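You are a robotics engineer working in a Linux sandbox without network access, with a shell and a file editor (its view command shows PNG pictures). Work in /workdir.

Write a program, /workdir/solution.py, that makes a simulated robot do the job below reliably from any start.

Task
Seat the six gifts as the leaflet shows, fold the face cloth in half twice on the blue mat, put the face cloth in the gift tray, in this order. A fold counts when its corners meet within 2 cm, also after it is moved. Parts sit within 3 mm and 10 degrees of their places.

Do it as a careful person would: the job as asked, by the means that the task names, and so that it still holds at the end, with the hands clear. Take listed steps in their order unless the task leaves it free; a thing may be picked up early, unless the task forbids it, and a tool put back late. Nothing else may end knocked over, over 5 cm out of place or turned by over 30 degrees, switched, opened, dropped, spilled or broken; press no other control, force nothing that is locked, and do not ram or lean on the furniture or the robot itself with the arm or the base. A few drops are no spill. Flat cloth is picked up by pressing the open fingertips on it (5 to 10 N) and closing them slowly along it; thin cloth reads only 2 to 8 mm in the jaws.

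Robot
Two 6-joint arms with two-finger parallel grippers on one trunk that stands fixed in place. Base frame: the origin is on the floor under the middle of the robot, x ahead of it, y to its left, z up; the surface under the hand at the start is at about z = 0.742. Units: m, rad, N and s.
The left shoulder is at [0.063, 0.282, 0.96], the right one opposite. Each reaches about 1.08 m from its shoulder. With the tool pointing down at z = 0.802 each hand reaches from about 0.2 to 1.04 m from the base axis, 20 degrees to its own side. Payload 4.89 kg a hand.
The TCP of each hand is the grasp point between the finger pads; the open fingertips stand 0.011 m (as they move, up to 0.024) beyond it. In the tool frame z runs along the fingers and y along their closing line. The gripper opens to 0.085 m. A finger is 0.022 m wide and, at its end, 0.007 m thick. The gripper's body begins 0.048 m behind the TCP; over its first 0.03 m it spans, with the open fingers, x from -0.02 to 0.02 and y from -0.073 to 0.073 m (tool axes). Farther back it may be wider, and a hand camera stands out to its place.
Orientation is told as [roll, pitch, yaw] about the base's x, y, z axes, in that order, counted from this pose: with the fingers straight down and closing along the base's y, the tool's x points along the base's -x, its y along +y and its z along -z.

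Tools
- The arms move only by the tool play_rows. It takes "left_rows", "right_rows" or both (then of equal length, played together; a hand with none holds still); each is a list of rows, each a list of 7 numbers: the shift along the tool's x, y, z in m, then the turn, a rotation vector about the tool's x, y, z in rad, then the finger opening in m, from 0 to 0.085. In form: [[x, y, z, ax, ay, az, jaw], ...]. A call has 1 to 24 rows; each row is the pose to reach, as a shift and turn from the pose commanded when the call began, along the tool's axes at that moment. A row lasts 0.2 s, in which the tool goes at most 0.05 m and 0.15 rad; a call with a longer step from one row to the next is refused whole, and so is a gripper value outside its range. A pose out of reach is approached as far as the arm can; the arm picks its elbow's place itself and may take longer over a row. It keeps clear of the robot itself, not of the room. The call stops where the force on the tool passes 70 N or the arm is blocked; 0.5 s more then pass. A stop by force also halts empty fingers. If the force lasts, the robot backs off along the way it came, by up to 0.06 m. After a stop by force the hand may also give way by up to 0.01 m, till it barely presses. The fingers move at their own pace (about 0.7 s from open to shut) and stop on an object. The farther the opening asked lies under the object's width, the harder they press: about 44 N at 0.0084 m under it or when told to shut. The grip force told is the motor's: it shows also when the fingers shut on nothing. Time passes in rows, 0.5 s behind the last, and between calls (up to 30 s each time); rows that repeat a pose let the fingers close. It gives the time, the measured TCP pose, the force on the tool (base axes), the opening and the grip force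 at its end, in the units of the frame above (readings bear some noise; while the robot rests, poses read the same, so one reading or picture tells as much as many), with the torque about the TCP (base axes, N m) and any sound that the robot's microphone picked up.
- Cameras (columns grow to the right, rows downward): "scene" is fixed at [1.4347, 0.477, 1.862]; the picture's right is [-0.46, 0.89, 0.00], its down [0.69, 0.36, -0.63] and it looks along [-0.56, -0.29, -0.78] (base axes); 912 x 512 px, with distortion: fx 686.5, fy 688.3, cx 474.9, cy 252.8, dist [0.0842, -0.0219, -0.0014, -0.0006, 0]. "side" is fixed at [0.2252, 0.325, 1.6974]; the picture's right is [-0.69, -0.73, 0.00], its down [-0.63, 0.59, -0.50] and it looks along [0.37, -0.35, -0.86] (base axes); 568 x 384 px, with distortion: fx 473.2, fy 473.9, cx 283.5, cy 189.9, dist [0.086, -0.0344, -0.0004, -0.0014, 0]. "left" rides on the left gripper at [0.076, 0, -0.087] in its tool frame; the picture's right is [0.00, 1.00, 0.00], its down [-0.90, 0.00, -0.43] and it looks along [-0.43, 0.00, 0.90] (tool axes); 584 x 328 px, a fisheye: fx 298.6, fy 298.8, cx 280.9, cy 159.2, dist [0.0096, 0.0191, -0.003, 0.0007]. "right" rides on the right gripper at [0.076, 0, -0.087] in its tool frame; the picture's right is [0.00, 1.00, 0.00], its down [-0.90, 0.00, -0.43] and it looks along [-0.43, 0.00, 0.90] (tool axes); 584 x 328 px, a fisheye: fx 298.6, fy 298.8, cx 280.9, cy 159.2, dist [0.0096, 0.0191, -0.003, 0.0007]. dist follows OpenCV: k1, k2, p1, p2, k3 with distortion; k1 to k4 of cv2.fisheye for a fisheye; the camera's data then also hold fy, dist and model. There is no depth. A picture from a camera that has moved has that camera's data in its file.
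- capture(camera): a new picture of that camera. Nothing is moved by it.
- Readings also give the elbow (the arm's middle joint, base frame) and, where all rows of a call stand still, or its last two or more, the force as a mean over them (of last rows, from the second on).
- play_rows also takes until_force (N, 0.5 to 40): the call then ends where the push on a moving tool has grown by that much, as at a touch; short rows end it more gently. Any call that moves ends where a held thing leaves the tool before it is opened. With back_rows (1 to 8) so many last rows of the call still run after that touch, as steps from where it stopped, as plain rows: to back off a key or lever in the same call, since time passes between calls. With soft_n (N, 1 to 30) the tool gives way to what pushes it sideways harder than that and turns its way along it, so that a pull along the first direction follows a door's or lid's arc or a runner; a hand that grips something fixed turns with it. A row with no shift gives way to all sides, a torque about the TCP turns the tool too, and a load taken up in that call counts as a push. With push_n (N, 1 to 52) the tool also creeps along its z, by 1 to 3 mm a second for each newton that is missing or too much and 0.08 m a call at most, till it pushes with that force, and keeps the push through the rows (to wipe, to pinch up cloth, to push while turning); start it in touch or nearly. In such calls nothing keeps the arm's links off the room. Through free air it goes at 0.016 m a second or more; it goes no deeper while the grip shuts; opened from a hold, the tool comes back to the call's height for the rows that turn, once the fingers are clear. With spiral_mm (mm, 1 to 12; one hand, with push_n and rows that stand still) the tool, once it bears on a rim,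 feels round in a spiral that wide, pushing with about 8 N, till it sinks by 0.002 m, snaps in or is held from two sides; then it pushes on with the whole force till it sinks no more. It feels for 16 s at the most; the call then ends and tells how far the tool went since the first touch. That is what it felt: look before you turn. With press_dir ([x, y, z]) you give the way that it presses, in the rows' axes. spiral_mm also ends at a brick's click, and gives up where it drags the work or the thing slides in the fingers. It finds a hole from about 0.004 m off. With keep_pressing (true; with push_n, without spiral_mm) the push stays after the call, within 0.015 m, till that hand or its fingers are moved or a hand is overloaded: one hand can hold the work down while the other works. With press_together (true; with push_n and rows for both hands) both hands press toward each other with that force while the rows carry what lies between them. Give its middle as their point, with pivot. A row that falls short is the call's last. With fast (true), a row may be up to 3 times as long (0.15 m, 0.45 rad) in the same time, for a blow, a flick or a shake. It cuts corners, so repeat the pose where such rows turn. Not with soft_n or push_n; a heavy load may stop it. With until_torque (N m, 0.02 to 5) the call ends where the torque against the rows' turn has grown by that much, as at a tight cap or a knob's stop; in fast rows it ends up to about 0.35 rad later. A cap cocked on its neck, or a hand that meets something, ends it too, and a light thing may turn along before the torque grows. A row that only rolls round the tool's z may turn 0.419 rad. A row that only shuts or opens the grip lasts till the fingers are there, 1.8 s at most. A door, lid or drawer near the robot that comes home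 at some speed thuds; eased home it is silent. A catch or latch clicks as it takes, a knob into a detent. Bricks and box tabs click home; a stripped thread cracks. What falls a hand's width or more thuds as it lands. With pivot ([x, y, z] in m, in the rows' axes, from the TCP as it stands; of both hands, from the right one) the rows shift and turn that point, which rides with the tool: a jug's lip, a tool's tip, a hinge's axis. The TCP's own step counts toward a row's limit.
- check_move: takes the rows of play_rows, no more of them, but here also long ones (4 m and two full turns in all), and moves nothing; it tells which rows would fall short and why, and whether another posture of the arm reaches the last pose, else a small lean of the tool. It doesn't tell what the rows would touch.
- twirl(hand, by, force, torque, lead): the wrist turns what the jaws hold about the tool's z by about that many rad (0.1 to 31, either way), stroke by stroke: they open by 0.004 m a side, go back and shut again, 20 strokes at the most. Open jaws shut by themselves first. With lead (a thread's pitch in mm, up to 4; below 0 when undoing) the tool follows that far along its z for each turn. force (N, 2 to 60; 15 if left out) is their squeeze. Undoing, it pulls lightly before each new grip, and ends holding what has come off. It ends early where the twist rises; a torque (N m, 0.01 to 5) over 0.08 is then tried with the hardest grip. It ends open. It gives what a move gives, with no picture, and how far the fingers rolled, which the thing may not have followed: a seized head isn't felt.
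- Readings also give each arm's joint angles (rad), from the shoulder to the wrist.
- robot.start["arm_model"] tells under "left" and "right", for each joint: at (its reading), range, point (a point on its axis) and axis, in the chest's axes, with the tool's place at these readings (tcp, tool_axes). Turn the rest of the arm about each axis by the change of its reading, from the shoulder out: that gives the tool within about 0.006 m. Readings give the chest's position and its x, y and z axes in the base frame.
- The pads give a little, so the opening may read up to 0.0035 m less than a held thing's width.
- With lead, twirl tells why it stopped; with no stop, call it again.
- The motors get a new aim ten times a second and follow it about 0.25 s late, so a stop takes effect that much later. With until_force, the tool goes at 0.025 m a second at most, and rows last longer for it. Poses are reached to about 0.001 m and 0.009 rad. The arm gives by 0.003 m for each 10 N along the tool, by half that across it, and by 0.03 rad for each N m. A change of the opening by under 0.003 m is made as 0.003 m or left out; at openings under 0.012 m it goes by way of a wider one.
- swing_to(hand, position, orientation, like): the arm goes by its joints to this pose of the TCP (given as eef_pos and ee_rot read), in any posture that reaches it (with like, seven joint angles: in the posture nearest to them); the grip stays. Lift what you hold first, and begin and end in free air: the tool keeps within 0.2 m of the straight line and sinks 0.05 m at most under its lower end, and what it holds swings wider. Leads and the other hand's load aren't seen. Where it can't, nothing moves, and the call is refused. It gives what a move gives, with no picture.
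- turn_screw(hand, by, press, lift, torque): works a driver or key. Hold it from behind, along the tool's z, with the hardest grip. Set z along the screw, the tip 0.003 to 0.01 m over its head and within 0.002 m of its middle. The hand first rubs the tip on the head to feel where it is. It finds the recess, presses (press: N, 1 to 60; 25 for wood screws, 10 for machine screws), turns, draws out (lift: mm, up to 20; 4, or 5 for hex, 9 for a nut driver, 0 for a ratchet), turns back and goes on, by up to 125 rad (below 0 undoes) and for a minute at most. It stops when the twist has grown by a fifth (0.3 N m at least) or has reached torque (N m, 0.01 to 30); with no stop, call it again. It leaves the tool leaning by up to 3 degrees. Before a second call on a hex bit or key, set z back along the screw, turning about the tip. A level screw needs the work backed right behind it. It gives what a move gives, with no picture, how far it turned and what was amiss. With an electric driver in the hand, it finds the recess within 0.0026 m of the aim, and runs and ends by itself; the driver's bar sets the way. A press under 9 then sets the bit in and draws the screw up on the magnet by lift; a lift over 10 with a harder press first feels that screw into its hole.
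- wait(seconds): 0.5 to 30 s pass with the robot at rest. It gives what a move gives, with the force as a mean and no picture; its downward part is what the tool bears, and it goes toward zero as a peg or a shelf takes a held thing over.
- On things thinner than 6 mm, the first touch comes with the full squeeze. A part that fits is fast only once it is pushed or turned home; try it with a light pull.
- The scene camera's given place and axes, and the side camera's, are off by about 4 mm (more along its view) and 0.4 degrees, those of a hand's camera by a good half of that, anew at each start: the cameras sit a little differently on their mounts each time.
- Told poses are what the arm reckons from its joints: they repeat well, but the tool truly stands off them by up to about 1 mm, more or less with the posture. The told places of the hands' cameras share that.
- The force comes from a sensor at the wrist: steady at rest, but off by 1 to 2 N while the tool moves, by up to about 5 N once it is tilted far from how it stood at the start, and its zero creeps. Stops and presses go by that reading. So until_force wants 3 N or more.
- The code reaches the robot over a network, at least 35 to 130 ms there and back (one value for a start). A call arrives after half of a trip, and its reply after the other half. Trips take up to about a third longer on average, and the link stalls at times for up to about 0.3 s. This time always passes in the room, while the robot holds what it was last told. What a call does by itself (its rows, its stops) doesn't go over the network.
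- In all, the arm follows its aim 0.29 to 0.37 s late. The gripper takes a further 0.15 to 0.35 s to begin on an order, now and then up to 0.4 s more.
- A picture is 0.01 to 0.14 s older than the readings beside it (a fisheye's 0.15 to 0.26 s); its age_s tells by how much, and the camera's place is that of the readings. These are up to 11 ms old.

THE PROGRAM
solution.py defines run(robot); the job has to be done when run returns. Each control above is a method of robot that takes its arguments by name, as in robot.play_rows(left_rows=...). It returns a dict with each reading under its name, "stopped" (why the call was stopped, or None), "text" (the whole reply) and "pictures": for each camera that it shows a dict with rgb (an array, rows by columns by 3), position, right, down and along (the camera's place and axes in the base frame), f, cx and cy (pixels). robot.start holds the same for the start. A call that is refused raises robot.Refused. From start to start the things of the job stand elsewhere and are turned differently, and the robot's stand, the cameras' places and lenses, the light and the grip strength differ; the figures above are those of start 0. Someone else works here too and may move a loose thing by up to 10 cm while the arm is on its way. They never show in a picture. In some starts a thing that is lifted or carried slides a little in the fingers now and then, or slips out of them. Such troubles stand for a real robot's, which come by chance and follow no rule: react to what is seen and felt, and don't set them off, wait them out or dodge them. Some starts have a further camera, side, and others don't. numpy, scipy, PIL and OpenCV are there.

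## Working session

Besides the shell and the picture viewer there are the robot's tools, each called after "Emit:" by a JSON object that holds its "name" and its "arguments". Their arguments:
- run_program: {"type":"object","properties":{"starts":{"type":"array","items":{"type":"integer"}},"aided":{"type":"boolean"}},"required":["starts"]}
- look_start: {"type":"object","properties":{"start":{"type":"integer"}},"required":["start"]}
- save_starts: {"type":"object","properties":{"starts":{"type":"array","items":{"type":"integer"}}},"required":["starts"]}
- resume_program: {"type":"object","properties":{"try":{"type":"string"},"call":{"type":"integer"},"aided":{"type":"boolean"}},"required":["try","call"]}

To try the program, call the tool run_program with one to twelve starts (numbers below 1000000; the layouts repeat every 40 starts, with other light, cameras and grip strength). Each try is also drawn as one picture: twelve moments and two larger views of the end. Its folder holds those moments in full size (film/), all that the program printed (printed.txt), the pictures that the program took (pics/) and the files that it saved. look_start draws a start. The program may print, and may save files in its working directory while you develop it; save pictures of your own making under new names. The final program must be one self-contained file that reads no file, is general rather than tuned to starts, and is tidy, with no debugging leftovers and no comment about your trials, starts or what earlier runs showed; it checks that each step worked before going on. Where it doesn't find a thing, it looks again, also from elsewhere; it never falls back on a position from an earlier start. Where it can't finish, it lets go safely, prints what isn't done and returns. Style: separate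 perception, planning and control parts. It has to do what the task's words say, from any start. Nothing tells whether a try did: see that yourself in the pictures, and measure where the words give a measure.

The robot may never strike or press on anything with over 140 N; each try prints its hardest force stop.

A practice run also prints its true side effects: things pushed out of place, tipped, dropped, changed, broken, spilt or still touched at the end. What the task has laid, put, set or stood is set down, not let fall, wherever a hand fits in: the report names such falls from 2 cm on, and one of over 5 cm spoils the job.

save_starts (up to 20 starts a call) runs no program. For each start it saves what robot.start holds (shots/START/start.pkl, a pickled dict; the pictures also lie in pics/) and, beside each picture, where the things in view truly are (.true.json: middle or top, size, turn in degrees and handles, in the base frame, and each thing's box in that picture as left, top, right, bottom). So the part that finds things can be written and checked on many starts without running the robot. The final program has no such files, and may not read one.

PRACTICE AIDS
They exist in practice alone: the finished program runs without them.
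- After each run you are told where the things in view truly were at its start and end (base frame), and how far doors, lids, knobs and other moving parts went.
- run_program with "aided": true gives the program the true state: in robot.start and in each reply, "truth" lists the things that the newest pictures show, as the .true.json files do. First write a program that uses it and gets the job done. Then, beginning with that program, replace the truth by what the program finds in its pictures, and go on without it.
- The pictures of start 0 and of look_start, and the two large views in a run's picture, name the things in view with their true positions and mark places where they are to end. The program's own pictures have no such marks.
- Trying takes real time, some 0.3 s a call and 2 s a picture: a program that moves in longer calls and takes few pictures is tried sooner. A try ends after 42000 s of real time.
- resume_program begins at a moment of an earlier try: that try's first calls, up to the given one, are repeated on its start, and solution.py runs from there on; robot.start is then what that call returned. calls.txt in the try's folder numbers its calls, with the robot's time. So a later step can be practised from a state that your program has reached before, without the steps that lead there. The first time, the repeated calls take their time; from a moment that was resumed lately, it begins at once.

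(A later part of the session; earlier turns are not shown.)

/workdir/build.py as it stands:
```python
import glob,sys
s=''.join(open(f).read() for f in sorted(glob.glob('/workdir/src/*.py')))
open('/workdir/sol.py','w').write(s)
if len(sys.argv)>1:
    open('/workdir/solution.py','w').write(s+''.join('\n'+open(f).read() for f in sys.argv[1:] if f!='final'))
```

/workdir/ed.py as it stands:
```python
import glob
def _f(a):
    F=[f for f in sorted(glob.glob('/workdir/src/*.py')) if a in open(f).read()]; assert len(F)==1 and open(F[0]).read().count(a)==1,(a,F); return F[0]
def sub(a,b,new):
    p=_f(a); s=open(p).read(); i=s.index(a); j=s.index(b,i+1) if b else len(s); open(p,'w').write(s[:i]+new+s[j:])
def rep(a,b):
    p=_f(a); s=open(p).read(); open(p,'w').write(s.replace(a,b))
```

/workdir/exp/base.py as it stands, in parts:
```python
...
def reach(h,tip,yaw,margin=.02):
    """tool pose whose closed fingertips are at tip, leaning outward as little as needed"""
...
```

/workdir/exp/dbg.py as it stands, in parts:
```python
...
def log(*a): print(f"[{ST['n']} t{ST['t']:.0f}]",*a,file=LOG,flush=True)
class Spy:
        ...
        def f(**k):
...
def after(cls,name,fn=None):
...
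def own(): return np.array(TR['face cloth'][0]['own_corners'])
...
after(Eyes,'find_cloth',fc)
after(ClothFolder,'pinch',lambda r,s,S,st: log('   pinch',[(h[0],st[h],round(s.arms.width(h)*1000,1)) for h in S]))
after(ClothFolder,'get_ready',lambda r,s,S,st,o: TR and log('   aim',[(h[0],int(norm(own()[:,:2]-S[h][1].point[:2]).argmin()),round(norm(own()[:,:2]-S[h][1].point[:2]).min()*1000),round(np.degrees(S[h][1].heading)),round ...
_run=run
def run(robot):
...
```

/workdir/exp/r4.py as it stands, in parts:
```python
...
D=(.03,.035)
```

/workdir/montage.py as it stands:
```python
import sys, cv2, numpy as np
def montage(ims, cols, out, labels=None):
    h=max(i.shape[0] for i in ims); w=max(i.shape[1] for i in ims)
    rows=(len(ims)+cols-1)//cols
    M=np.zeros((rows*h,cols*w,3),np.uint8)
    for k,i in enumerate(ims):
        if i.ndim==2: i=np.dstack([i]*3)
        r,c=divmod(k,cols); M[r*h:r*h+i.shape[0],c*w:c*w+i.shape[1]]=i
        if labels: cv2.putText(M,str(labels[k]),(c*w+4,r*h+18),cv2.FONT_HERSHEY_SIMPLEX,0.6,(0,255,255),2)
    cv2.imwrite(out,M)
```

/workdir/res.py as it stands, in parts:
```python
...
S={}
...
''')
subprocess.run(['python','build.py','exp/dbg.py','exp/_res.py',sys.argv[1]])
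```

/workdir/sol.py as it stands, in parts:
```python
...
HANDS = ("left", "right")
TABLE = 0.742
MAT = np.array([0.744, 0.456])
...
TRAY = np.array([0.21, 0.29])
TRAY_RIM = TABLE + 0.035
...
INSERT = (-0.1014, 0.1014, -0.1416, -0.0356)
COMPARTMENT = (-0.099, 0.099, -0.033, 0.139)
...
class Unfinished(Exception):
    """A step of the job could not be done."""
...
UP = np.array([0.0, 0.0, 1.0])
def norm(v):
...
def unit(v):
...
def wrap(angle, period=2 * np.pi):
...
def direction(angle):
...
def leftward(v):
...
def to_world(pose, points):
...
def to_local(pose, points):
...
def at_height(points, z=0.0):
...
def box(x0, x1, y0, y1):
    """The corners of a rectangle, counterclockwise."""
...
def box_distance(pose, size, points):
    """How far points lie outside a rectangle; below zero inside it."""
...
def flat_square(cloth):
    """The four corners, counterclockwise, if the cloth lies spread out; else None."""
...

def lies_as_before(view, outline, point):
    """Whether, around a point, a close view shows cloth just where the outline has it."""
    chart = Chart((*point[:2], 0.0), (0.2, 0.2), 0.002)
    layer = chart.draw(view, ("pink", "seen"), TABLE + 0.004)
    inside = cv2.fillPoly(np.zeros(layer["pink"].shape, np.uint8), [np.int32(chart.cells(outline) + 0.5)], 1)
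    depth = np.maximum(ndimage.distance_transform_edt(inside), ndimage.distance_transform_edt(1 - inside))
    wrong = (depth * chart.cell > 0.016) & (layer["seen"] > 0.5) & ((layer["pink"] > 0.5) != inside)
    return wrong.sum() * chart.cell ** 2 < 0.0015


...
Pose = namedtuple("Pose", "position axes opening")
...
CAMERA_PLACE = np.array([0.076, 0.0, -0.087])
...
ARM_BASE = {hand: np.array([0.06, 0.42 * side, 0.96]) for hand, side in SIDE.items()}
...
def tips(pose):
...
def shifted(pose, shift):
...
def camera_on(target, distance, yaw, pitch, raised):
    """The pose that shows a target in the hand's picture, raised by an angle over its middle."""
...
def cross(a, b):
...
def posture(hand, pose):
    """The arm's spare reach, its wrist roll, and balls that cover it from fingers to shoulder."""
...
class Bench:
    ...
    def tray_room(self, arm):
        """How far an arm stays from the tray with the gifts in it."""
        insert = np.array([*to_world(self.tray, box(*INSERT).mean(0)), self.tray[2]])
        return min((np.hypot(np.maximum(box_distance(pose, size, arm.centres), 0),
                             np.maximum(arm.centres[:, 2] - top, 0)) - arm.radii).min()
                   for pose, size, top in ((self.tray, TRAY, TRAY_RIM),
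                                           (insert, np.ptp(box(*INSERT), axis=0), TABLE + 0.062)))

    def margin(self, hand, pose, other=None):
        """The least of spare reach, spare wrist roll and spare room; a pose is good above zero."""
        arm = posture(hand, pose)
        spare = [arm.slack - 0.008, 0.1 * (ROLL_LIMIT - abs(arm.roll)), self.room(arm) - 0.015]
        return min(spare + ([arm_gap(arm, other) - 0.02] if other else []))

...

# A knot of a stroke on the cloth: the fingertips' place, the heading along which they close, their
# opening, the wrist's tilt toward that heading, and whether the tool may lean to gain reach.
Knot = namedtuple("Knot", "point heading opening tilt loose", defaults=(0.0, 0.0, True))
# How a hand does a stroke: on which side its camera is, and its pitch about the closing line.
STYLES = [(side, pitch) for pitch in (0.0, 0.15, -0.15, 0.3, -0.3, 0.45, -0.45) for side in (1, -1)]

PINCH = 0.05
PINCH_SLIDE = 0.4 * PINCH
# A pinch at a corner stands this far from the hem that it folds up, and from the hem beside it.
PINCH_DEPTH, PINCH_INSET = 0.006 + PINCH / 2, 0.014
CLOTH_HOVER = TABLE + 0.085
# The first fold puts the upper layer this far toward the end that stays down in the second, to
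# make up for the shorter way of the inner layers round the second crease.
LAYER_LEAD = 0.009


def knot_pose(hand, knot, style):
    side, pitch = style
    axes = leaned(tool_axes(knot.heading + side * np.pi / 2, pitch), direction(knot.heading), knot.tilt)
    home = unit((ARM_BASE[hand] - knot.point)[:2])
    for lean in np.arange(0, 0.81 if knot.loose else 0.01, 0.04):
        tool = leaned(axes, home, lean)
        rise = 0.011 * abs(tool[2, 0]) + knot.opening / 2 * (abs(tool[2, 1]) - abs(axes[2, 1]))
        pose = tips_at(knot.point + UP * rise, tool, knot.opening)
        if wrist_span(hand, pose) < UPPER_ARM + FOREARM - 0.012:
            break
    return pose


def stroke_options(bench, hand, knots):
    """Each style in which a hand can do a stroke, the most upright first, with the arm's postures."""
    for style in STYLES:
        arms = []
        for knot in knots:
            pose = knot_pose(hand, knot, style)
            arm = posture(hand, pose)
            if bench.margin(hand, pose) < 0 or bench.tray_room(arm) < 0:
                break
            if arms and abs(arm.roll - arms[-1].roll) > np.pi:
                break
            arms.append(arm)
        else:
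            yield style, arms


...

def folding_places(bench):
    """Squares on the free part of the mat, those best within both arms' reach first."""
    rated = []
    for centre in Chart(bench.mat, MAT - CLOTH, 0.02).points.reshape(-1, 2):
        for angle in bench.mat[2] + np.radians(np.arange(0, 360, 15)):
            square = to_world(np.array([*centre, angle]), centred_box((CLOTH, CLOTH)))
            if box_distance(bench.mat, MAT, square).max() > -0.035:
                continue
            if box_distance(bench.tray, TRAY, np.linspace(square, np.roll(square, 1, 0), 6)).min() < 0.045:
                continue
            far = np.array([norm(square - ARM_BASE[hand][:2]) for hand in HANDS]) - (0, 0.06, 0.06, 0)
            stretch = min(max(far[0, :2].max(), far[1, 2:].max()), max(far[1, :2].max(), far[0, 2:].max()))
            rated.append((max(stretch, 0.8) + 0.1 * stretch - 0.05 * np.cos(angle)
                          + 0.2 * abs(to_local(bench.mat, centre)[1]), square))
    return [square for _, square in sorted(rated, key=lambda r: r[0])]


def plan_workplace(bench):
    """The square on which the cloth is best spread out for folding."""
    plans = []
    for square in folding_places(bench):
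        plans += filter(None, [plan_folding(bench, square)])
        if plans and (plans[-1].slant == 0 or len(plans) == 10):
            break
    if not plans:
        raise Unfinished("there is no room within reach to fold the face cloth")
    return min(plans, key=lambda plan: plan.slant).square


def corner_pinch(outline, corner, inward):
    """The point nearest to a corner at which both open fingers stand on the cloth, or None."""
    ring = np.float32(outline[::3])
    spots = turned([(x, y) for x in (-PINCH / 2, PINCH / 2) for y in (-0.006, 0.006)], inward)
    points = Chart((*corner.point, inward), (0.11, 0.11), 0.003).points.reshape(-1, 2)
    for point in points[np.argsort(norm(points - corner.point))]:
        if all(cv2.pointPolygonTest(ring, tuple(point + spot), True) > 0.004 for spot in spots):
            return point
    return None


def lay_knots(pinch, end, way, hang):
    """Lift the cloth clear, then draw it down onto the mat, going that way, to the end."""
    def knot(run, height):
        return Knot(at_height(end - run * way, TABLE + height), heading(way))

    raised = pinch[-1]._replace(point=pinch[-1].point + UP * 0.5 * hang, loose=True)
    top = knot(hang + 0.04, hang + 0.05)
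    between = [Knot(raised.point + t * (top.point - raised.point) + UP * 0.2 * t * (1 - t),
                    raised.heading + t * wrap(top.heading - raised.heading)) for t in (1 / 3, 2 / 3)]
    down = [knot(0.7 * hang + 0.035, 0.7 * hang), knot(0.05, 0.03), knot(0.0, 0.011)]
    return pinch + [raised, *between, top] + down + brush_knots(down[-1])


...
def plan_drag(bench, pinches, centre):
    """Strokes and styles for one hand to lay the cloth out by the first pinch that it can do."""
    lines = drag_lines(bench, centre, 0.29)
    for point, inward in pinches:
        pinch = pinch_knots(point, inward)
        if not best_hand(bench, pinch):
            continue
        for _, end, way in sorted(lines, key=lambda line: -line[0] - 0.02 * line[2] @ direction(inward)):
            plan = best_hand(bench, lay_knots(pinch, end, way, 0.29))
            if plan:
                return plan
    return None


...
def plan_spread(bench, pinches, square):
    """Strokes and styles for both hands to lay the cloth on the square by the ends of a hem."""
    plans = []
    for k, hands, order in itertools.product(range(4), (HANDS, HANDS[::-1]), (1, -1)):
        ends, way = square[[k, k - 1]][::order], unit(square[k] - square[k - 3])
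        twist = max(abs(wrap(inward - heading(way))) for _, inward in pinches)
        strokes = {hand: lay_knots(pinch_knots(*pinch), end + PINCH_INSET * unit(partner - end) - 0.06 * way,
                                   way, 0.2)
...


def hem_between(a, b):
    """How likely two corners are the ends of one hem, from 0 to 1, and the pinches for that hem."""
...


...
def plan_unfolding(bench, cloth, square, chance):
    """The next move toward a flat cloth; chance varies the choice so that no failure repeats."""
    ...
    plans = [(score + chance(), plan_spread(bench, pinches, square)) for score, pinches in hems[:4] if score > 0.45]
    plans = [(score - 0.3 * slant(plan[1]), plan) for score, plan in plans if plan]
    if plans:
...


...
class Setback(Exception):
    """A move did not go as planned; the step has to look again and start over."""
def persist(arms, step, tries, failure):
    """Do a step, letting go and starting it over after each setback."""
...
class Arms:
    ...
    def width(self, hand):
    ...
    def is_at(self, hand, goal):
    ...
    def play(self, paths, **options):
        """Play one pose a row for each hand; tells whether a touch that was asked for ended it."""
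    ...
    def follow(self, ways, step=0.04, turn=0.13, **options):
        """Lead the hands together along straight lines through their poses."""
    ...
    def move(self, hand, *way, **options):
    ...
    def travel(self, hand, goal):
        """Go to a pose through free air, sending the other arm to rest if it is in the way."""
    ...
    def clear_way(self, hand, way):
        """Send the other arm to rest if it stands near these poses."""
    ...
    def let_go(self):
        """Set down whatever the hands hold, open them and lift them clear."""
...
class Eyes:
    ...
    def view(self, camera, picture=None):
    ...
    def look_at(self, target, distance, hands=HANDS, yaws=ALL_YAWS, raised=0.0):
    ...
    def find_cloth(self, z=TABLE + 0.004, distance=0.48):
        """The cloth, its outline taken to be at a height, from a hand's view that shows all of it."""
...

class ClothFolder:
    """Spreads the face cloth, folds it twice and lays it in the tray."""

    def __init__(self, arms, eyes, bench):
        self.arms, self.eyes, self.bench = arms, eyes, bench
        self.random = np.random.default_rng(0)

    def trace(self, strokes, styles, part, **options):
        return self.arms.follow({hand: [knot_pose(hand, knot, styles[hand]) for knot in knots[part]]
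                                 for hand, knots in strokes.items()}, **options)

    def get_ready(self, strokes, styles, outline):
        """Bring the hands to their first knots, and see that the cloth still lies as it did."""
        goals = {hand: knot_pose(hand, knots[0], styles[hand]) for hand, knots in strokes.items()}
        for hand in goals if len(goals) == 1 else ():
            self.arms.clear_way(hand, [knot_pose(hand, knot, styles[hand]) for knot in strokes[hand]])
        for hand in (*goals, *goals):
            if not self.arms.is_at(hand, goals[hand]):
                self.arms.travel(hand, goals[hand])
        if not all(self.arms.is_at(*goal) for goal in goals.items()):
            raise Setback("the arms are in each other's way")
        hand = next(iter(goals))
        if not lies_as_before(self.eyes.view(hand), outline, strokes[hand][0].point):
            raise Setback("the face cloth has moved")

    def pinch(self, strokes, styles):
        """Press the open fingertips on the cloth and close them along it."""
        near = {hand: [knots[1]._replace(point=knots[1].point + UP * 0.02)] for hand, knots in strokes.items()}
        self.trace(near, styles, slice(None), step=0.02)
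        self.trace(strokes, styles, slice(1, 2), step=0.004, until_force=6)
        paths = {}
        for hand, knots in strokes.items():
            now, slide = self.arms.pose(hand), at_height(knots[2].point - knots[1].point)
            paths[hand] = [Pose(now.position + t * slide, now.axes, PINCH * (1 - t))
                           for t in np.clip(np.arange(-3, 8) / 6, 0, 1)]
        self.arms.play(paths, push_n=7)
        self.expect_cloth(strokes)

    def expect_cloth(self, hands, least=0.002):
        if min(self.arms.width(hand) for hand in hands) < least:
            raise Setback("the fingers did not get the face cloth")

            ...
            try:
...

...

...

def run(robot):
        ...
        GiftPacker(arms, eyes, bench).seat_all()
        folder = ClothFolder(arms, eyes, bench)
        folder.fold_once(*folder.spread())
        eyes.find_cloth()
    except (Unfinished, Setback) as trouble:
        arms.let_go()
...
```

```bash
cd /workdir && cp -r src src_old1 && python - <<'E'
from ed import *
sub('# A knot of a stroke','def knot_pose','''# A knot of a stroke on the cloth: the fingertips' place, the heading along which they close, their
# opening, the wrist's tilt toward that heading, and whether the tool may lean to gain reach.
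Knot = namedtuple("Knot", "point heading opening tilt loose", defaults=(0.0, 0.0, True))
# A stroke takes hold of the cloth from above, leads it somewhere and leaves it there.
Stroke = namedtuple("Stroke", "take lead leave")
# A handling has a stroke of tool poses for one hand or both; slant tells how far from upright they are.
Handling = namedtuple("Handling", "slant strokes")
# How a hand does a stroke: on which side its camera is, and its pitch about the closing line.
STYLES = [(side, pitch) for pitch in (0.0, 0.15, -0.15, 0.3, -0.3, 0.45, -0.45) for side in (1, -1)]

PINCH = 0.05
# A pinch at a corner stands this far from the hem that it folds up, and from the hem beside it.
PINCH_DEPTH, PINCH_INSET = 0.006 + PINCH / 2, 0.015
CLOTH_HOVER = TABLE + 0.085
# The first fold puts the upper layer this far toward the end that stays down in the second, to
# make up for the shorter way of the inner layers round the second crease.
LAYER_LEAD = 0.009
# How far short of its goal the fingers stop with a scooped hem, which unrolls when they open.
FIRST_SHORT, SECOND_SHORT, LAST_SHORT = 0.035, 0.045, 0.025


''')
sub('def stroke_options','def folding_places','''def stroke_options(bench, hand, stroke):
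    """Each style in which a hand can do a stroke, the most upright first, with the arm's postures."""
    take, lead, leave = stroke
    for style in STYLES:
        arms = []
        for knot in take[1::-1] + take[-1:] + lead[::-1 - len(lead) // 12 * 3][::-1] + leave[-1:]:
            pose = knot_pose(hand, knot, style)
            arm = posture(hand, pose)
            if bench.margin(hand, pose) < 0 or bench.tray_room(arm) < 0:
                break
            if arms and abs(arm.roll - arms[-1].roll) > np.pi:
                break
            arms.append(arm)
        else:
            yield style, arms


def plan_handling(bench, strokes):
    """The most upright way for the hands to do their strokes together, or None."""
    first, *other = [stroke_options(bench, hand, stroke) for hand, stroke in strokes.items()]
    first = list(itertools.islice(first, None if other else 1))
    choices = [(sum(abs(style[1]) for style, _ in choice), choice)
               for choice in (itertools.product(first, *other) if first else ())]
    for total, choice in sorted(choices, key=lambda c: c[0]):
        styles, arms = zip(*choice)
        if not other or min(map(arm_gap, *arms)) > 0.02:
            return Handling(total, {
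                hand: Stroke(*([knot_pose(hand, knot, style) for knot in part] for part in strokes[hand]))
                for hand, style in zip(strokes, styles)})
    return None


def slant(plan):
    return np.inf if plan is None else plan.slant


def best_hand(bench, stroke):
    """The stroke done by the hand that stays most nearly upright in it, or None."""
    hands = sorted(HANDS, key=lambda hand: norm(ARM_BASE[hand] - stroke.take[0].point))
    return min((plan_handling(bench, {hand: stroke}) for hand in hands), key=slant)


def pinch_knots(point, inward):
    """Above a point, open on the cloth there, and shut."""
    return [Knot(at_height(point, CLOTH_HOVER), inward, PINCH, 0.0, False),
            Knot(at_height(point, TABLE + 0.007), inward, PINCH, 0.0, False),
            Knot(at_height(point + 0.4 * PINCH * direction(inward), TABLE + 0.004), inward, 0.0, 0.0, False)]


def scoop_knots(edge, inward, layers, floor=TABLE):
    """The inner finger rests on the layers while the outer one, on the mat, pushes them up to it."""
    knots, way, thickness = [], direction(inward), 0.0038 * layers
    depth = 0.031 + 0.75 * thickness
    for opening in np.linspace(depth + 0.012, thickness + 0.005, 14):
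        tilt = np.arcsin(thickness / (opening + 0.007))
        point = edge + (depth - opening / 2 * np.cos(tilt)) * way
        z = floor + thickness - 0.0013 - opening / 2 * np.sin(tilt)
        knots.append(Knot(at_height(point, z), inward, opening, -tilt, False))
    return [knots[0]._replace(point=at_height(knots[0].point, CLOTH_HOVER)), *knots,
            knots[-1]._replace(opening=0.0)]


def brush_knots(last, opening=0.035, length=0.08, rise=0.0):
    """The fingers open and brush the hem that they held, which lies folded back, out flat."""
    way = at_height(direction(last.heading))
    return [last._replace(point=last.point + shift, opening=opening)
            for shift in (0.012 * way, length * way + rise * UP)]


def arc_knots(start, end, height=0.065):
    """From a knot over an arc to a point, where the tool is upright."""
    return [Knot(start.point + (end - start.point) * (t / 2 + (1 - np.cos(np.pi * t)) / 4)
                 + UP * height * np.sin(np.pi * t), start.heading, 0.0, start.tilt * (1 - t))
            for t in np.linspace(0, 1, 17)[1:]]


def first_fold_strokes(square, hands, toward):
    """Corners 0 and 3 of the square go onto 1 and 2; toward is 1 to lead to 3's side, else -1."""
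    strokes, across = {}, unit(square[2] - square[1])
    for hand, held, met, side in zip(hands, square[[0, 3]], square[[1, 2]], (1, -1)):
        way, inset = unit(met - held), PINCH_INSET * side * across
        take = scoop_knots(held + inset, heading(way), 1)
        end = met + inset - FIRST_SHORT * way + toward * LAYER_LEAD * across
        lead = arc_knots(take[-1], at_height(end, TABLE + 0.018))
        strokes[hand] = Stroke(take, lead, brush_knots(lead[-1], 0.03, 0.042, 0.012))
    return strokes


def strip_of(square, toward):
    """The corners after the first fold: the free ones, first that which moves next, then the crease's."""
    creased = (square[:2].mean(0), square[2:].mean(0))[::-toward]
    return np.array([*square[1:3][::toward], *creased])


def stack_of(strip):
    """The corners after the second fold: that at which all four meet, then along the ends of the strip."""
    return np.array([strip[1], strip[2], strip[2:].mean(0), strip[:2].mean(0)])


def second_fold_stroke(strip):
    moving, staying = (strip[k] + 0.05 * unit(strip[3 - k] - strip[k]) for k in (0, 1))
    way = unit(staying - moving)
    take = scoop_knots(moving, heading(way), 2)
    lead = arc_knots(take[-1], at_height(staying - SECOND_SHORT * way, TABLE + 0.03))
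    return Stroke(take, lead, brush_knots(lead[-1], 0.04))


def lift_stroke(stack, side):
    """Scoop up an open side of the folded cloth, that from corner 0 to 1 or 3, and raise it on end."""
    way = unit(stack[4 - side] - stack[0])
    take = scoop_knots(stack[0] + 0.045 * unit(stack[side] - stack[0]), heading(way), 4)
    held = take[-1]._replace(loose=True)
    return Stroke(take, [held._replace(point=held.point + at_height(run * way, rise))
                         for run, rise in ((0.015, 0.05), (0.06, 0.12), (0.09, 0.18))], [])


def stow_stroke(stack, side, tray, yaw):
    """Lift the folded cloth and lay it down in the compartment, with the fingers closing along yaw."""
    take, lead, _ = lift_stroke(stack, side)
    held, way = lead[-1], direction(yaw)
    edge = to_local(np.array([*stack.mean(0), held.heading]), stack[0] + 0.045 * unit(stack[side] - stack[0]))
    end = to_world(np.array([*to_world(tray, box(*COMPARTMENT).mean(0)), yaw]), edge + (LAST_SHORT, 0))
    down = [Knot(at_height(end + run * way, take[-1].point[2] + 0.008 + rise), yaw, 0.0, held.tilt)
            for run, rise in ((0.1, 0.17), (0.1, 0.115), (0.05, 0.07), (0.015, 0.025), (0.0, 0.0))]
    over = [held._replace(point=held.point + t * (down[0].point - held.point),
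                          heading=held.heading + t * wrap(yaw - held.heading)) for t in (1 / 3, 2 / 3)]
    opened = Knot(down[-1].point + UP * 0.006, yaw, 0.045, held.tilt + 0.35)
    return Stroke(take, lead + over + down, [opened, opened._replace(point=opened.point + UP * 0.08)])


def plan_stowing(bench, stack, sides=(3, 1)):
    """How one hand takes the folded cloth to the tray, or None."""
    plans = []
    for side, yaw in itertools.product(sides, bench.tray[2] + np.pi / 2 * np.arange(4)):
        stroke = stow_stroke(stack, side, bench.tray, yaw)
        plan = best_hand(bench, stroke)
        plans.append((slant(plan) + 0.2 * sides.index(side) + 0.03 * abs(wrap(yaw - stroke.take[0].heading)), plan))
    return min(plans, key=lambda plan: plan[0])[1]


Folding = namedtuple("Folding", "slant first strip")


def plan_folding(bench, square):
    """How to do both folds and then get at the corners, with side 3-0 of the square going first."""
    if box_distance(bench.mat, MAT, strip_of(square, 1)).max() > -0.01:
        return None
    plans = []
    for toward in (1, -1):
        strip = strip_of(square, toward)
        later = slant(best_hand(bench, second_fold_stroke(strip)))
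        if np.isfinite(later):
            later += min(slant(best_hand(bench, lift_stroke(stack_of(strip), side))) for side in (1, 3))
        if np.isfinite(later):
            first = min((plan_handling(bench, first_fold_strokes(square, hands, toward))
                         for hands in (HANDS, HANDS[::-1])), key=slant)
            plans += [Folding(first.slant + 2 * later, first, strip)] if first else []
    return min(plans, key=slant, default=None)


''')
sub('''    plans = []
    for square in folding_places(bench):''','def corner_pinch','''    rated = []
    for square in folding_places(bench):
        plan = plan_folding(bench, square)
        rated += [(plan.slant, square)] if plan else []
        if slant(plan) == 0 or len(rated) == 10:
            break
    if not rated:
        raise Unfinished("there is no room within reach to fold the face cloth")
    return min(rated, key=lambda r: r[0])[1]


''')
rep('def lay_knots(','def lay_stroke(')
rep('return pinch + [raised, *between, top] + down + brush_knots(down[-1])','return Stroke(pinch, [raised, *between, top, *down], brush_knots(down[-1]))')
rep('if not best_hand(bench, pinch):','if not best_hand(bench, Stroke(pinch, [], [])):')
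rep('plan = best_hand(bench, lay_knots(','plan = best_hand(bench, lay_stroke(')
rep('"""Strokes and styles for one hand to lay the cloth out by the first pinch that it can do."""','"""How one hand lays the cloth out by the first of the pinches that it can do, or None."""')
rep('"""Strokes and styles for both hands to lay the cloth on the square by the ends of a hem."""','"""How both hands lay the cloth on the square by the ends of a hem, or None."""')
sub('        strokes = {hand: lay_knots(pinch_knots(*pinch)','def hem_between','''        strokes = {hand: lay_stroke(pinch_knots(*pinch), end + PINCH_INSET * unit(partner - end) - 0.06 * way,
                                    way, 0.2)
                   for hand, pinch, end, partner in zip(hands, pinches, ends, ends[::-1])}
        sides = [np.sign(leftward(b[0] - a[0]) @ direction(a[1])) for a, b in (pinches, pinches[::-1])]
        if (sides[0] - sides[1]) * (leftward(ends[1] - ends[0]) @ way) >= 0 and twist < 2.9:
            plan = plan_handling(bench, strokes)
            plans += [(plan.slant + 0.1 * twist, plan)] if plan else []
    return min(plans, key=lambda plan: plan[0])[1] if plans else None


''')
rep('0.3 * slant(plan[1]), plan)','0.3 * plan.slant, plan)')
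sub('''        return min((np.hypot(np.maximum(box_distance(pose, size, arm.centres), 0),''','    def margin','''        walls = np.abs(box_distance(self.tray, TRAY - 0.004, arm.centres)) - 0.002
        gifts = box_distance(insert, np.ptp(box(*INSERT), axis=0), arm.centres)
        return min((norm(np.maximum(np.stack([gaps, arm.centres[:, 2] - top], 1), 0)) - arm.radii).min()
                   for gaps, top in ((walls, TRAY_RIM), (gifts, TABLE + 0.062)))

''')
sub('def lies_as_before','def lies_as_before' if 0 else '    """Whether, around a point','''def fitted_quad(outline, expected):
    """The four corners of a folded cloth in the order of those expected, or None if its shape differs."""
    rough = cv2.boxPoints(cv2.minAreaRect(np.float32(outline)))
    rough = rough[norm((expected - expected.mean(0))[:, None] - (rough - rough.mean(0))).argmin(1)]
    lines = []
    for a, b in zip(rough, np.roll(rough, -1, 0)):
        along, across = to_local(np.array([*(a + b) / 2, heading(b - a)]), outline).T
        near = outline[(np.abs(along) < 0.4 * norm(b - a)) & (np.abs(across) < 0.03)]
        if len(near) < 40:
            return None
        line = cv2.fitLine(np.float32(near), cv2.DIST_L1, 0, 1e-4, 1e-3).ravel()
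        lines.append([*leftward(line[:2]), -leftward(line[:2]) @ line[2:]])
    crossings = np.cross(np.roll(lines, 1, 0), lines)
    quad = crossings[:, :2] / crossings[:, 2:]
    lengths = [norm(corners[:, None] - corners) for corners in (quad, expected)]
    return quad if np.abs(lengths[0] - lengths[1]).max() < 0.035 else None


def lies_as_before(view, outline, point):
''')
open('src/65_control_cloth.py','w').write('''class ClothFolder:
    """Spreads the face cloth, folds it twice and lays it in the tray."""

    def __init__(self, arms, eyes, bench):
        self.arms, self.eyes, self.bench = arms, eyes, bench
        self.random = np.random.default_rng(0)

    def handle(self, plan, take_hold, cloth, pace=0.03):
        if plan is None:
            raise Setback("no hand reaches the face cloth")
        take, lead, leave = (dict(zip(plan.strokes, part)) for part in zip(*plan.strokes.values()))
        self.get_ready(plan.strokes, cloth)
        take_hold(take)
        if min(self.arms.width(hand) for hand in take) < 0.002:
            raise Setback("the fingers did not get the face cloth")
        self.arms.follow(lead, step=pace)
        self.arms.follow({hand: poses[:1] for hand, poses in leave.items()}, step=0.003, turn=0.05)
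        self.arms.follow({hand: poses[1:] for hand, poses in leave.items()}, step=0.01)
        for hand in leave:
            self.arms.rise(hand, CLOTH_HOVER)

    def get_ready(self, strokes, cloth):
        """Bring the hands to the start of their strokes, and see that the cloth still lies as it did."""
        goals = {hand: stroke.take[0] for hand, stroke in strokes.items()}
        for hand in goals if len(goals) == 1 else ():
            self.arms.clear_way(hand, sum(strokes[hand], []))
        for hand in (*goals, *goals):
            if not self.arms.is_at(hand, goals[hand]):
                self.arms.travel(hand, goals[hand])
        if not all(self.arms.is_at(*goal) for goal in goals.items()):
            raise Setback("the arms are in each other's way")
        hand = next(iter(goals))
        if not lies_as_before(self.eyes.view(hand), cloth.outline, goals[hand].position):
            raise Setback("the face cloth has moved")

    def pinch(self, take):
        """Press the open fingertips on the cloth and close them along it."""
        self.arms.follow({hand: [shifted(poses[1], UP * 0.02)] for hand, poses in take.items()}, step=0.02)
        self.arms.follow({hand: poses[1:2] for hand, poses in take.items()}, step=0.004, until_force=6)
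        paths = {}
        for hand, poses in take.items():
            now, slide = self.arms.pose(hand), at_height(tips(poses[2]) - tips(poses[1]))
            paths[hand] = [Pose(now.position + t * slide, now.axes, PINCH * (1 - t))
                           for t in np.clip(np.arange(-3, 8) / 6, 0, 1)]
        self.arms.play(paths, push_n=7)

    def scoop(self, take):
        """Set the open fingertips down across a hem and close them along the cloth."""
        self.arms.follow({hand: [shifted(poses[1], UP * 0.012)] for hand, poses in take.items()}, step=0.02)
        self.arms.follow({hand: poses[1:2] for hand, poses in take.items()}, step=0.003)
        self.arms.play({hand: poses[2:] + poses[-1:] * 3 for hand, poses in take.items()})

    def spread(self, workplace):
        """Lay the cloth out until it is flat where it can be folded; gives it and the plan for that."""
        for count in range(14):
            try:
                cloth = self.eyes.find_cloth()
                quad = flat_square(cloth)
                plans = [plan_folding(self.bench, np.roll(quad, k, 0)) for k in range(4) if quad is not None]
                if any(plans):
                    return cloth, min(plans, key=slant)
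                plan = plan_unfolding(self.bench, cloth, workplace, lambda: self.random.normal(0, 0.02 * count))
                self.handle(plan, self.pinch, cloth)
                self.bench.cloth = workplace
            except Setback:
                self.arms.let_go()
        raise Unfinished("the face cloth could not be spread out")

    def measure(self, expected, layers):
        cloth = self.eyes.find_cloth(TABLE + 0.004 * layers, 0.36)
        quad = fitted_quad(cloth.outline, expected)
        if quad is None:
            raise Setback("a fold went wrong")
        return cloth, quad

    def fold_and_stow(self, workplace):
        cloth, plan = self.spread(workplace)
        self.handle(plan.first, self.scoop, cloth)
        cloth, strip = self.measure(plan.strip, 2)
        self.handle(best_hand(self.bench, second_fold_stroke(strip)), self.scoop, cloth)
        cloth, stack = self.measure(stack_of(strip), 4)
        self.handle(plan_stowing(self.bench, stack), self.scoop, cloth, 0.012)

    def pack(self):
        workplace = plan_workplace(self.bench)
        persist(self.arms, lambda: self.fold_and_stow(workplace), 1, "the face cloth is not in the tray")


''')
sub('        folder = ClothFolder(arms, eyes, bench)','    except (Unfinished, Setback) as','        ClothFolder(arms, eyes, bench).pack()\n')
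s=open('exp/dbg.py').read()
i=s.index("after(ClothFolder,'pinch'"); j=s.index('_run=run')
s=s[:i]+'''for nm in ('pinch','scoop'): after(ClothFolder,nm,lambda r,s,S,nm=nm: log('   '+nm,[(h[0],round(s.arms.width(h)*1000,1),round(s.arms.readings[h+'_grip_force']),'tilt %.2f'%np.arcsin(abs(S[h][1].axes[2,0]))) for h in S]))
after(ClothFolder,'get_ready',lambda r,s,S,o: TR and log('   aim',[(h[0],int(norm(own()[:,:2]-tips(S[h].take[1])[:2]).argmin()),round(norm(own()[:,:2]-tips(S[h].take[1])[:2]).min()*1000)) for h in S]))
after(ClothFolder,'handle')
def spr(r,s,w):
    if TR:
        K=own()[:,:2]; st=r[1].strip; bm,bs=(int(norm(K-p).argmin()) for p in st[:2]); ST['ord']=[bs,(2*bs-bm)%4,(2*bm-bs)%4,bm]; log('ORDER',ST['ord'],'slant',r[1].slant)
after(ClothFolder,'spread',spr)
def offs(tag,quad,folds):
    """u: toward the staying end, v: away from the first crease; layers bottom to top"""
    if not TR: return
    K=own()[ST['ord']]; u,v=(unit(quad[1]-quad[0]),unit(quad[1]-quad[2])) if folds==1 else (unit(quad[0]-quad[3]),unit(quad[0]-quad[1]))
    v=leftward(u)*np.sign(leftward(u)@v); ref=quad[[1,1,0,0]] if folds==1 else quad[[0]*4]; D=K[:,:2]-ref; f=lambda a:(a*1000).round().astype(int)
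    log(tag,'u',f(D@u),'v',f(D@v),'z',f(K[:,2]-TABLE),'sides',f(norm(quad-np.roll(quad,-1,0))),'' if folds==1 else 'SPREAD %.1f'%(norm(K[:,None,:2]-K[:,:2]).max()*1000))
def peeks(s,pt,out):
    for turn,dist,el in ((0,.17,.8),(.6,.16,.6),(-.6,.16,.6)):
        ch=[(h,camera_on(pt,dist,heading(out)+turn+d+np.pi,-(np.pi/2-el-.445)+.1,.1)) for d in (0,.2,-.2) for h in HANDS]
        ch=[c for c in ch if s.bench.margin(*c)>0 and s.bench.tray_room(posture(*c))>.005]
        if ch:
            with suppress(Setback): s.arms.travel(ch[0][0],shifted(ch[0][1],UP*.05)); s.arms.move(*ch[0]); s.eyes.view(ch[0][0]); s.arms.rise(ch[0][0],CLOTH_HOVER)
def meas(r,s,e,l):
    offs('F%d'%(l//2),r[1],l//2); q=r[1]
    for p in q[:2] if l==2 else q[:1]: s.eyes.look_at(at_height(p,TABLE+.004*l),.2,raised=.2)
    if l==4: peeks(s,at_height(q[0],TABLE+.025),q[0]-q[2])
after(ClothFolder,'measure',meas)
def fin(r,s,w):
    s.bench.cloth=to_world(s.bench.tray,box(*COMPARTMENT)); c=s.eyes.find_cloth(TABLE+.02,.3)
    if TR:
        K=own()[:,:2]; q=cv2.boxPoints(cv2.minAreaRect(np.float32(c.outline))); q=np.roll(q,-norm(q-K.mean(0)).argmin(),0); st=ST['stack']
        if (leftward(q[1]-q[0])@(q[3]-q[0]))*(leftward(st[1]-st[0])@(st[3]-st[0]))<0: q=q[[0,3,2,1]]
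        offs('END',q,2); log('in tray',(to_local(s.bench.tray,q)*1000).round().tolist()); peeks(s,at_height(q[0],TABLE+.04),q[0]-q[2])
after(ClothFolder,'fold_and_stow',fin)
def pst(r,b,st,*a):
    ST['stack']=st
    if r: p=list(r.strokes.values())[0].take[1]; log('stow side',3 if abs(p.axes[:2,1]@unit(st[1]-st[0]))>.7 else 1,'slant',r.slant)
after(None,'plan_stowing',pst)
'''+s[j:]
open('exp/dbg.py','w').write(s)
E
cat > exp/r5.py <<'E'
def trial(f,arms,eyes,bench,st):
    f.pack()
E
python res.py exp/r5.py 010:23:130 && python -c "import solution"; rm -f log.txt; python - <<'E'
from sol import *
# check peek geometry
for el in (.8,.6):
    p=camera_on(np.array([0,0,.767]),.16,0,-(np.pi/2-el-.445)+.1,.1); c=p.position+p.axes@CAMERA_PLACE
    print(el,c,tips(p),p.axes[:,2])
E
```

```text
0.8 [-0.08653019  0.          0.90159103] [0.00948763 0.         0.82306538] [ 0.22388255  0.         -0.97461613]
0.6 [-0.11154446  0.          0.88171728] [-0.00183996  0.          0.82383271] [ 0.41304614  0.         -0.9107101 ]
```

```bash
cd /workdir && sed -i 's/-(np.pi\/2-el-.445)+.1,.1)/-(np.pi\/2-el-.445)-.1,.1)/; s/((0,.17,.8),(.6,.16,.6),(-.6,.16,.6))/((0,.15,.9),(.75,.15,.75),(-.75,.15,.75))/; s/TABLE+.025),q\[0\]-q\[2\])/TABLE+.015),q[0]-q[2])/; s/TABLE+.04),q\[0\]-q\[2\])/TABLE+.03),q[0]-q[2])/' exp/dbg.py && python res.py exp/r5.py 010:23:130
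```

```text
(no output)
```

Emit:
{"name": "resume_program", "arguments": {"try": "010_start23", "call": 130, "aided": true}}

```text
start 23: the program ran to its end; ended at 401 s after 88 calls; force stops 0; side effects: none; picture: runs/033_start23/film.png
truly, at the start (base frame, m): gift tray middle [0.363, -0.057, 0.759], turned 178.0 degrees; face cream jar middle [0.619, -0.235, 0.76], turned 145.0 degrees; serum bottle middle [0.65, 0.059, 0.754], turned 150.0 degrees; eye cream pot middle [0.517, -0.075, 0.756], turned -99.0 degrees; lip balm pot middle [0.558, 0.084, 0.756], turned 130.0 degrees; guest soap middle [0.544, -0.159, 0.754], turned 21.0 degrees; guest soap middle [0.458, 0.138, 0.754], turned 76.0 degrees; face cloth middle [0.831, -0.016, 0.768], its own corners [[0.903, 0.014, 0.745], [0.793, -0.038, 0.747], [0.721, -0.065, 0.745], [0.887, -0.053, 0.774]], 25% lying open; blue mat top [0.615, -0.066, 0.742], turned -179.0 degrees; gift tray top [0.361, -0.11, 0.746], turned 178.0 degrees; gift leaflet middle [0.497, -0.417, 0.873], turned -179.0 degrees; boxed perfume middle [0.778, -0.653, 0.925], turned 98.0 degrees
truly, at the end (base frame, m): gift tray middle [0.364, -0.057, 0.759], turned 178.0 degrees; face cream jar middle [0.436, 0.027, 0.784], turned 158.0 degrees; serum bottle middle [0.383, 0.03, 0.778], turned 178.0 degrees; eye cream pot middle [0.335, 0.007, 0.78], turned -100.0 degrees; lip balm pot middle [0.336, 0.058, 0.78], turned 131.0 degrees; guest soap middle [0.289, 0.009, 0.778], turned -2.0 degrees; guest soap middle [0.29, 0.059, 0.778], turned -2.0 degrees; face cloth middle [0.357, -0.119, 0.76], its own corners [[0.408, -0.17, 0.762], [0.422, -0.176, 0.749], [0.436, -0.166, 0.755], [0.421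, -0.15, 0.766]], 28% lying open; blue mat top [0.615, -0.066, 0.742], turned -179.0 degrees; gift tray top [0.362, -0.11, 0.746], turned 178.0 degrees; gift leaflet middle [0.497, -0.417, 0.873], turned -179.0 degrees
truly, parts that move: mailer right inner wall turns from 90 (shut) to 0 (open) degrees: 0 at the start, 0 to 0 on the way, 0 at the end; mailer right wall top turns from 90 (shut) to 0 (open) degrees: 0 at the start, 0 to 0 on the way, 0 at the end
```

```bash
cd /workdir && cat runs/033*/log.txt; W=440 python pv.py 033
```

```text
[134 t202] cloth area 1.01 true 0.95 sides [257 252 245 250] diag [338 371] cand 1:7/0.9 2:8/0.9 0:7/0.9 3:5/0.8
[137 t214]    aim [('r', 1, 34), ('l', 2, 27)]
[140 t222]    pinch [('r', 9.0, 25, 'tilt 0.00'), ('l', 4.8, 25, 'tilt 0.00')]
[149 t243] cloth area 1.04 true 0.96 sides [243 243 255 257] diag [354 352] cand 0:5/0.9 1:5/0.5 3:6/0.9 2:5/0.9
[149 t243] ORDER [1, 2, 3, 0] slant 0.0
[152 t253]    aim [('r', 3, 11), ('l', 2, 16)]
[155 t262]    scoop [('r', 8.3, 15, 'tilt 0.00'), ('l', 4.5, 20, 'tilt 0.00')]
[163 t277] cloth area 0.53 true 0.49 sides [243  20 242  20] diag [250 236] cand 3:7/0.9 1:3/0.3 3:107/0.9 2:104/0.5
[163 t277] F1 u [-7 -1 14  6] v [ -3  -9 -20  -4] z [ 3 21 11  3] sides [257 119 262 134] 
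[169 t286]    aim [('l', 3, 30)]
[172 t295]    scoop [('l', 6.1, 19, 'tilt 0.00')]
[178 t306] cloth area 0.28 true 0.27 sides [35 14 22 27] diag [33 30] cand 0:102/0.7 0:11/0.5 0:158/0.7 3:104/0.6
[178 t306] F2 u [-12  -4 -13 -31] v [ -5 -10 -28 -10] z [ 3 13 22 32] sides [136 137 132 133] SPREAD 27.2
[190 t328] stow side 1 slant 0.0
[193 t336]    aim [('r', 3, 17)]
[196 t344]    scoop [('r', 10.9, 25, 'tilt 0.00')]
[204 t373] cloth area 0.29 true 0.28 sides [20 18 25 24] diag [29 31] cand 0:7/0.6 3:103/0.7
[204 t373] END u [-15   1 -12 -28] v [ -7 -15 -33 -15] z [ 7 13 24 20] sides [142 147 142 147] SPREAD 28.3
[204 t373] in tray [[-79.0, 121.0], [-54.0, -18.0], [91.0, 7.0], [66.0, 147.0]]
[218 t401] real 380
runs/033_start23 19
```

View /workdir/v/m0.png

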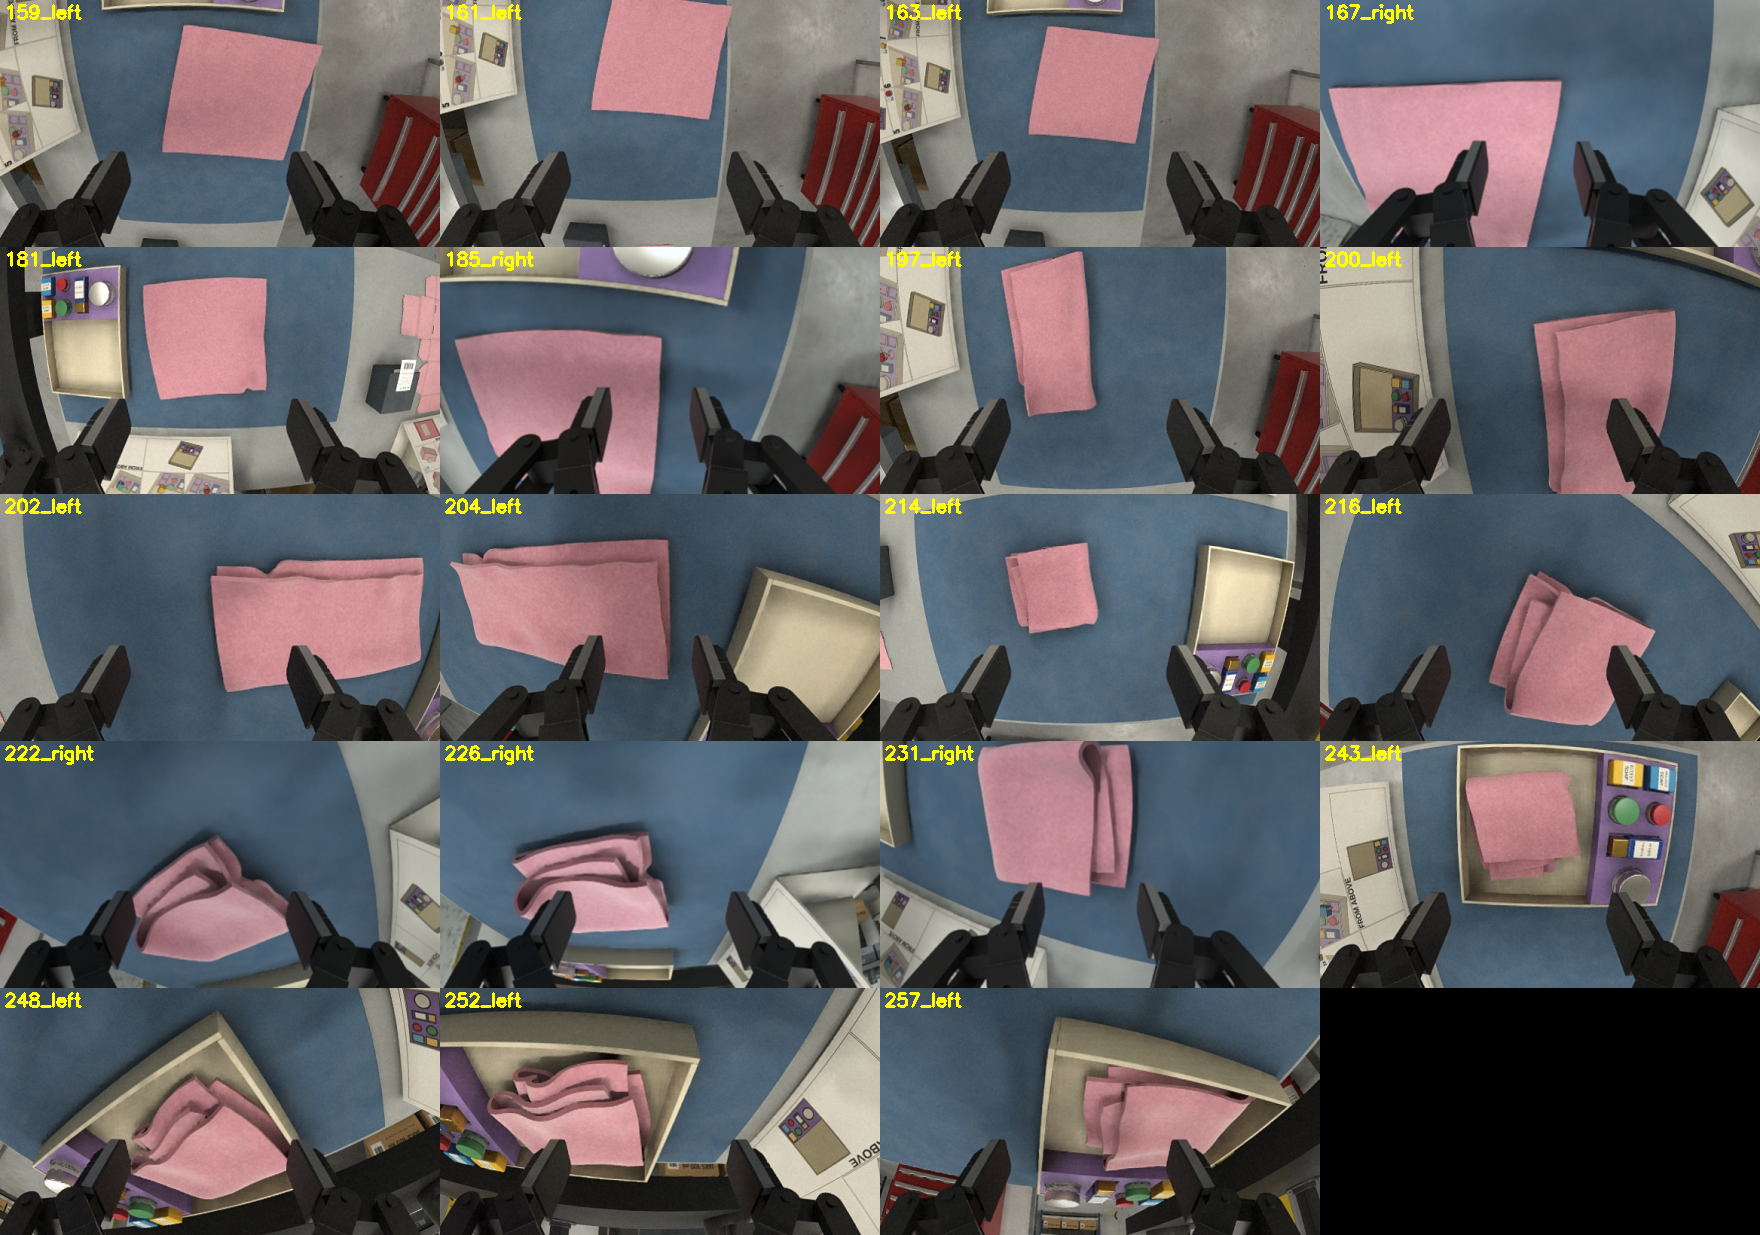

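```bash
cd /workdir && python - <<'E'
import cv2,numpy as np
from montage import montage
L=['200_left','202_left','216_left','222_right','226_right','248_left']
C=[(350,110),(330,110),(300,130),(280,160),(250,160),(280,140)]
ims=[]
for n,(u,v) in zip(L,C):
    im=cv2.imread('runs/033_start23/pics/%s.png'%n)[v-70:v+70,u-95:u+95]; ims.append(cv2.resize(im,None,fx=3,fy=3,interpolation=cv2.INTER_CUBIC))
montage(ims,3,'v/m0.png',L)
E
```

```text
(no output)
```

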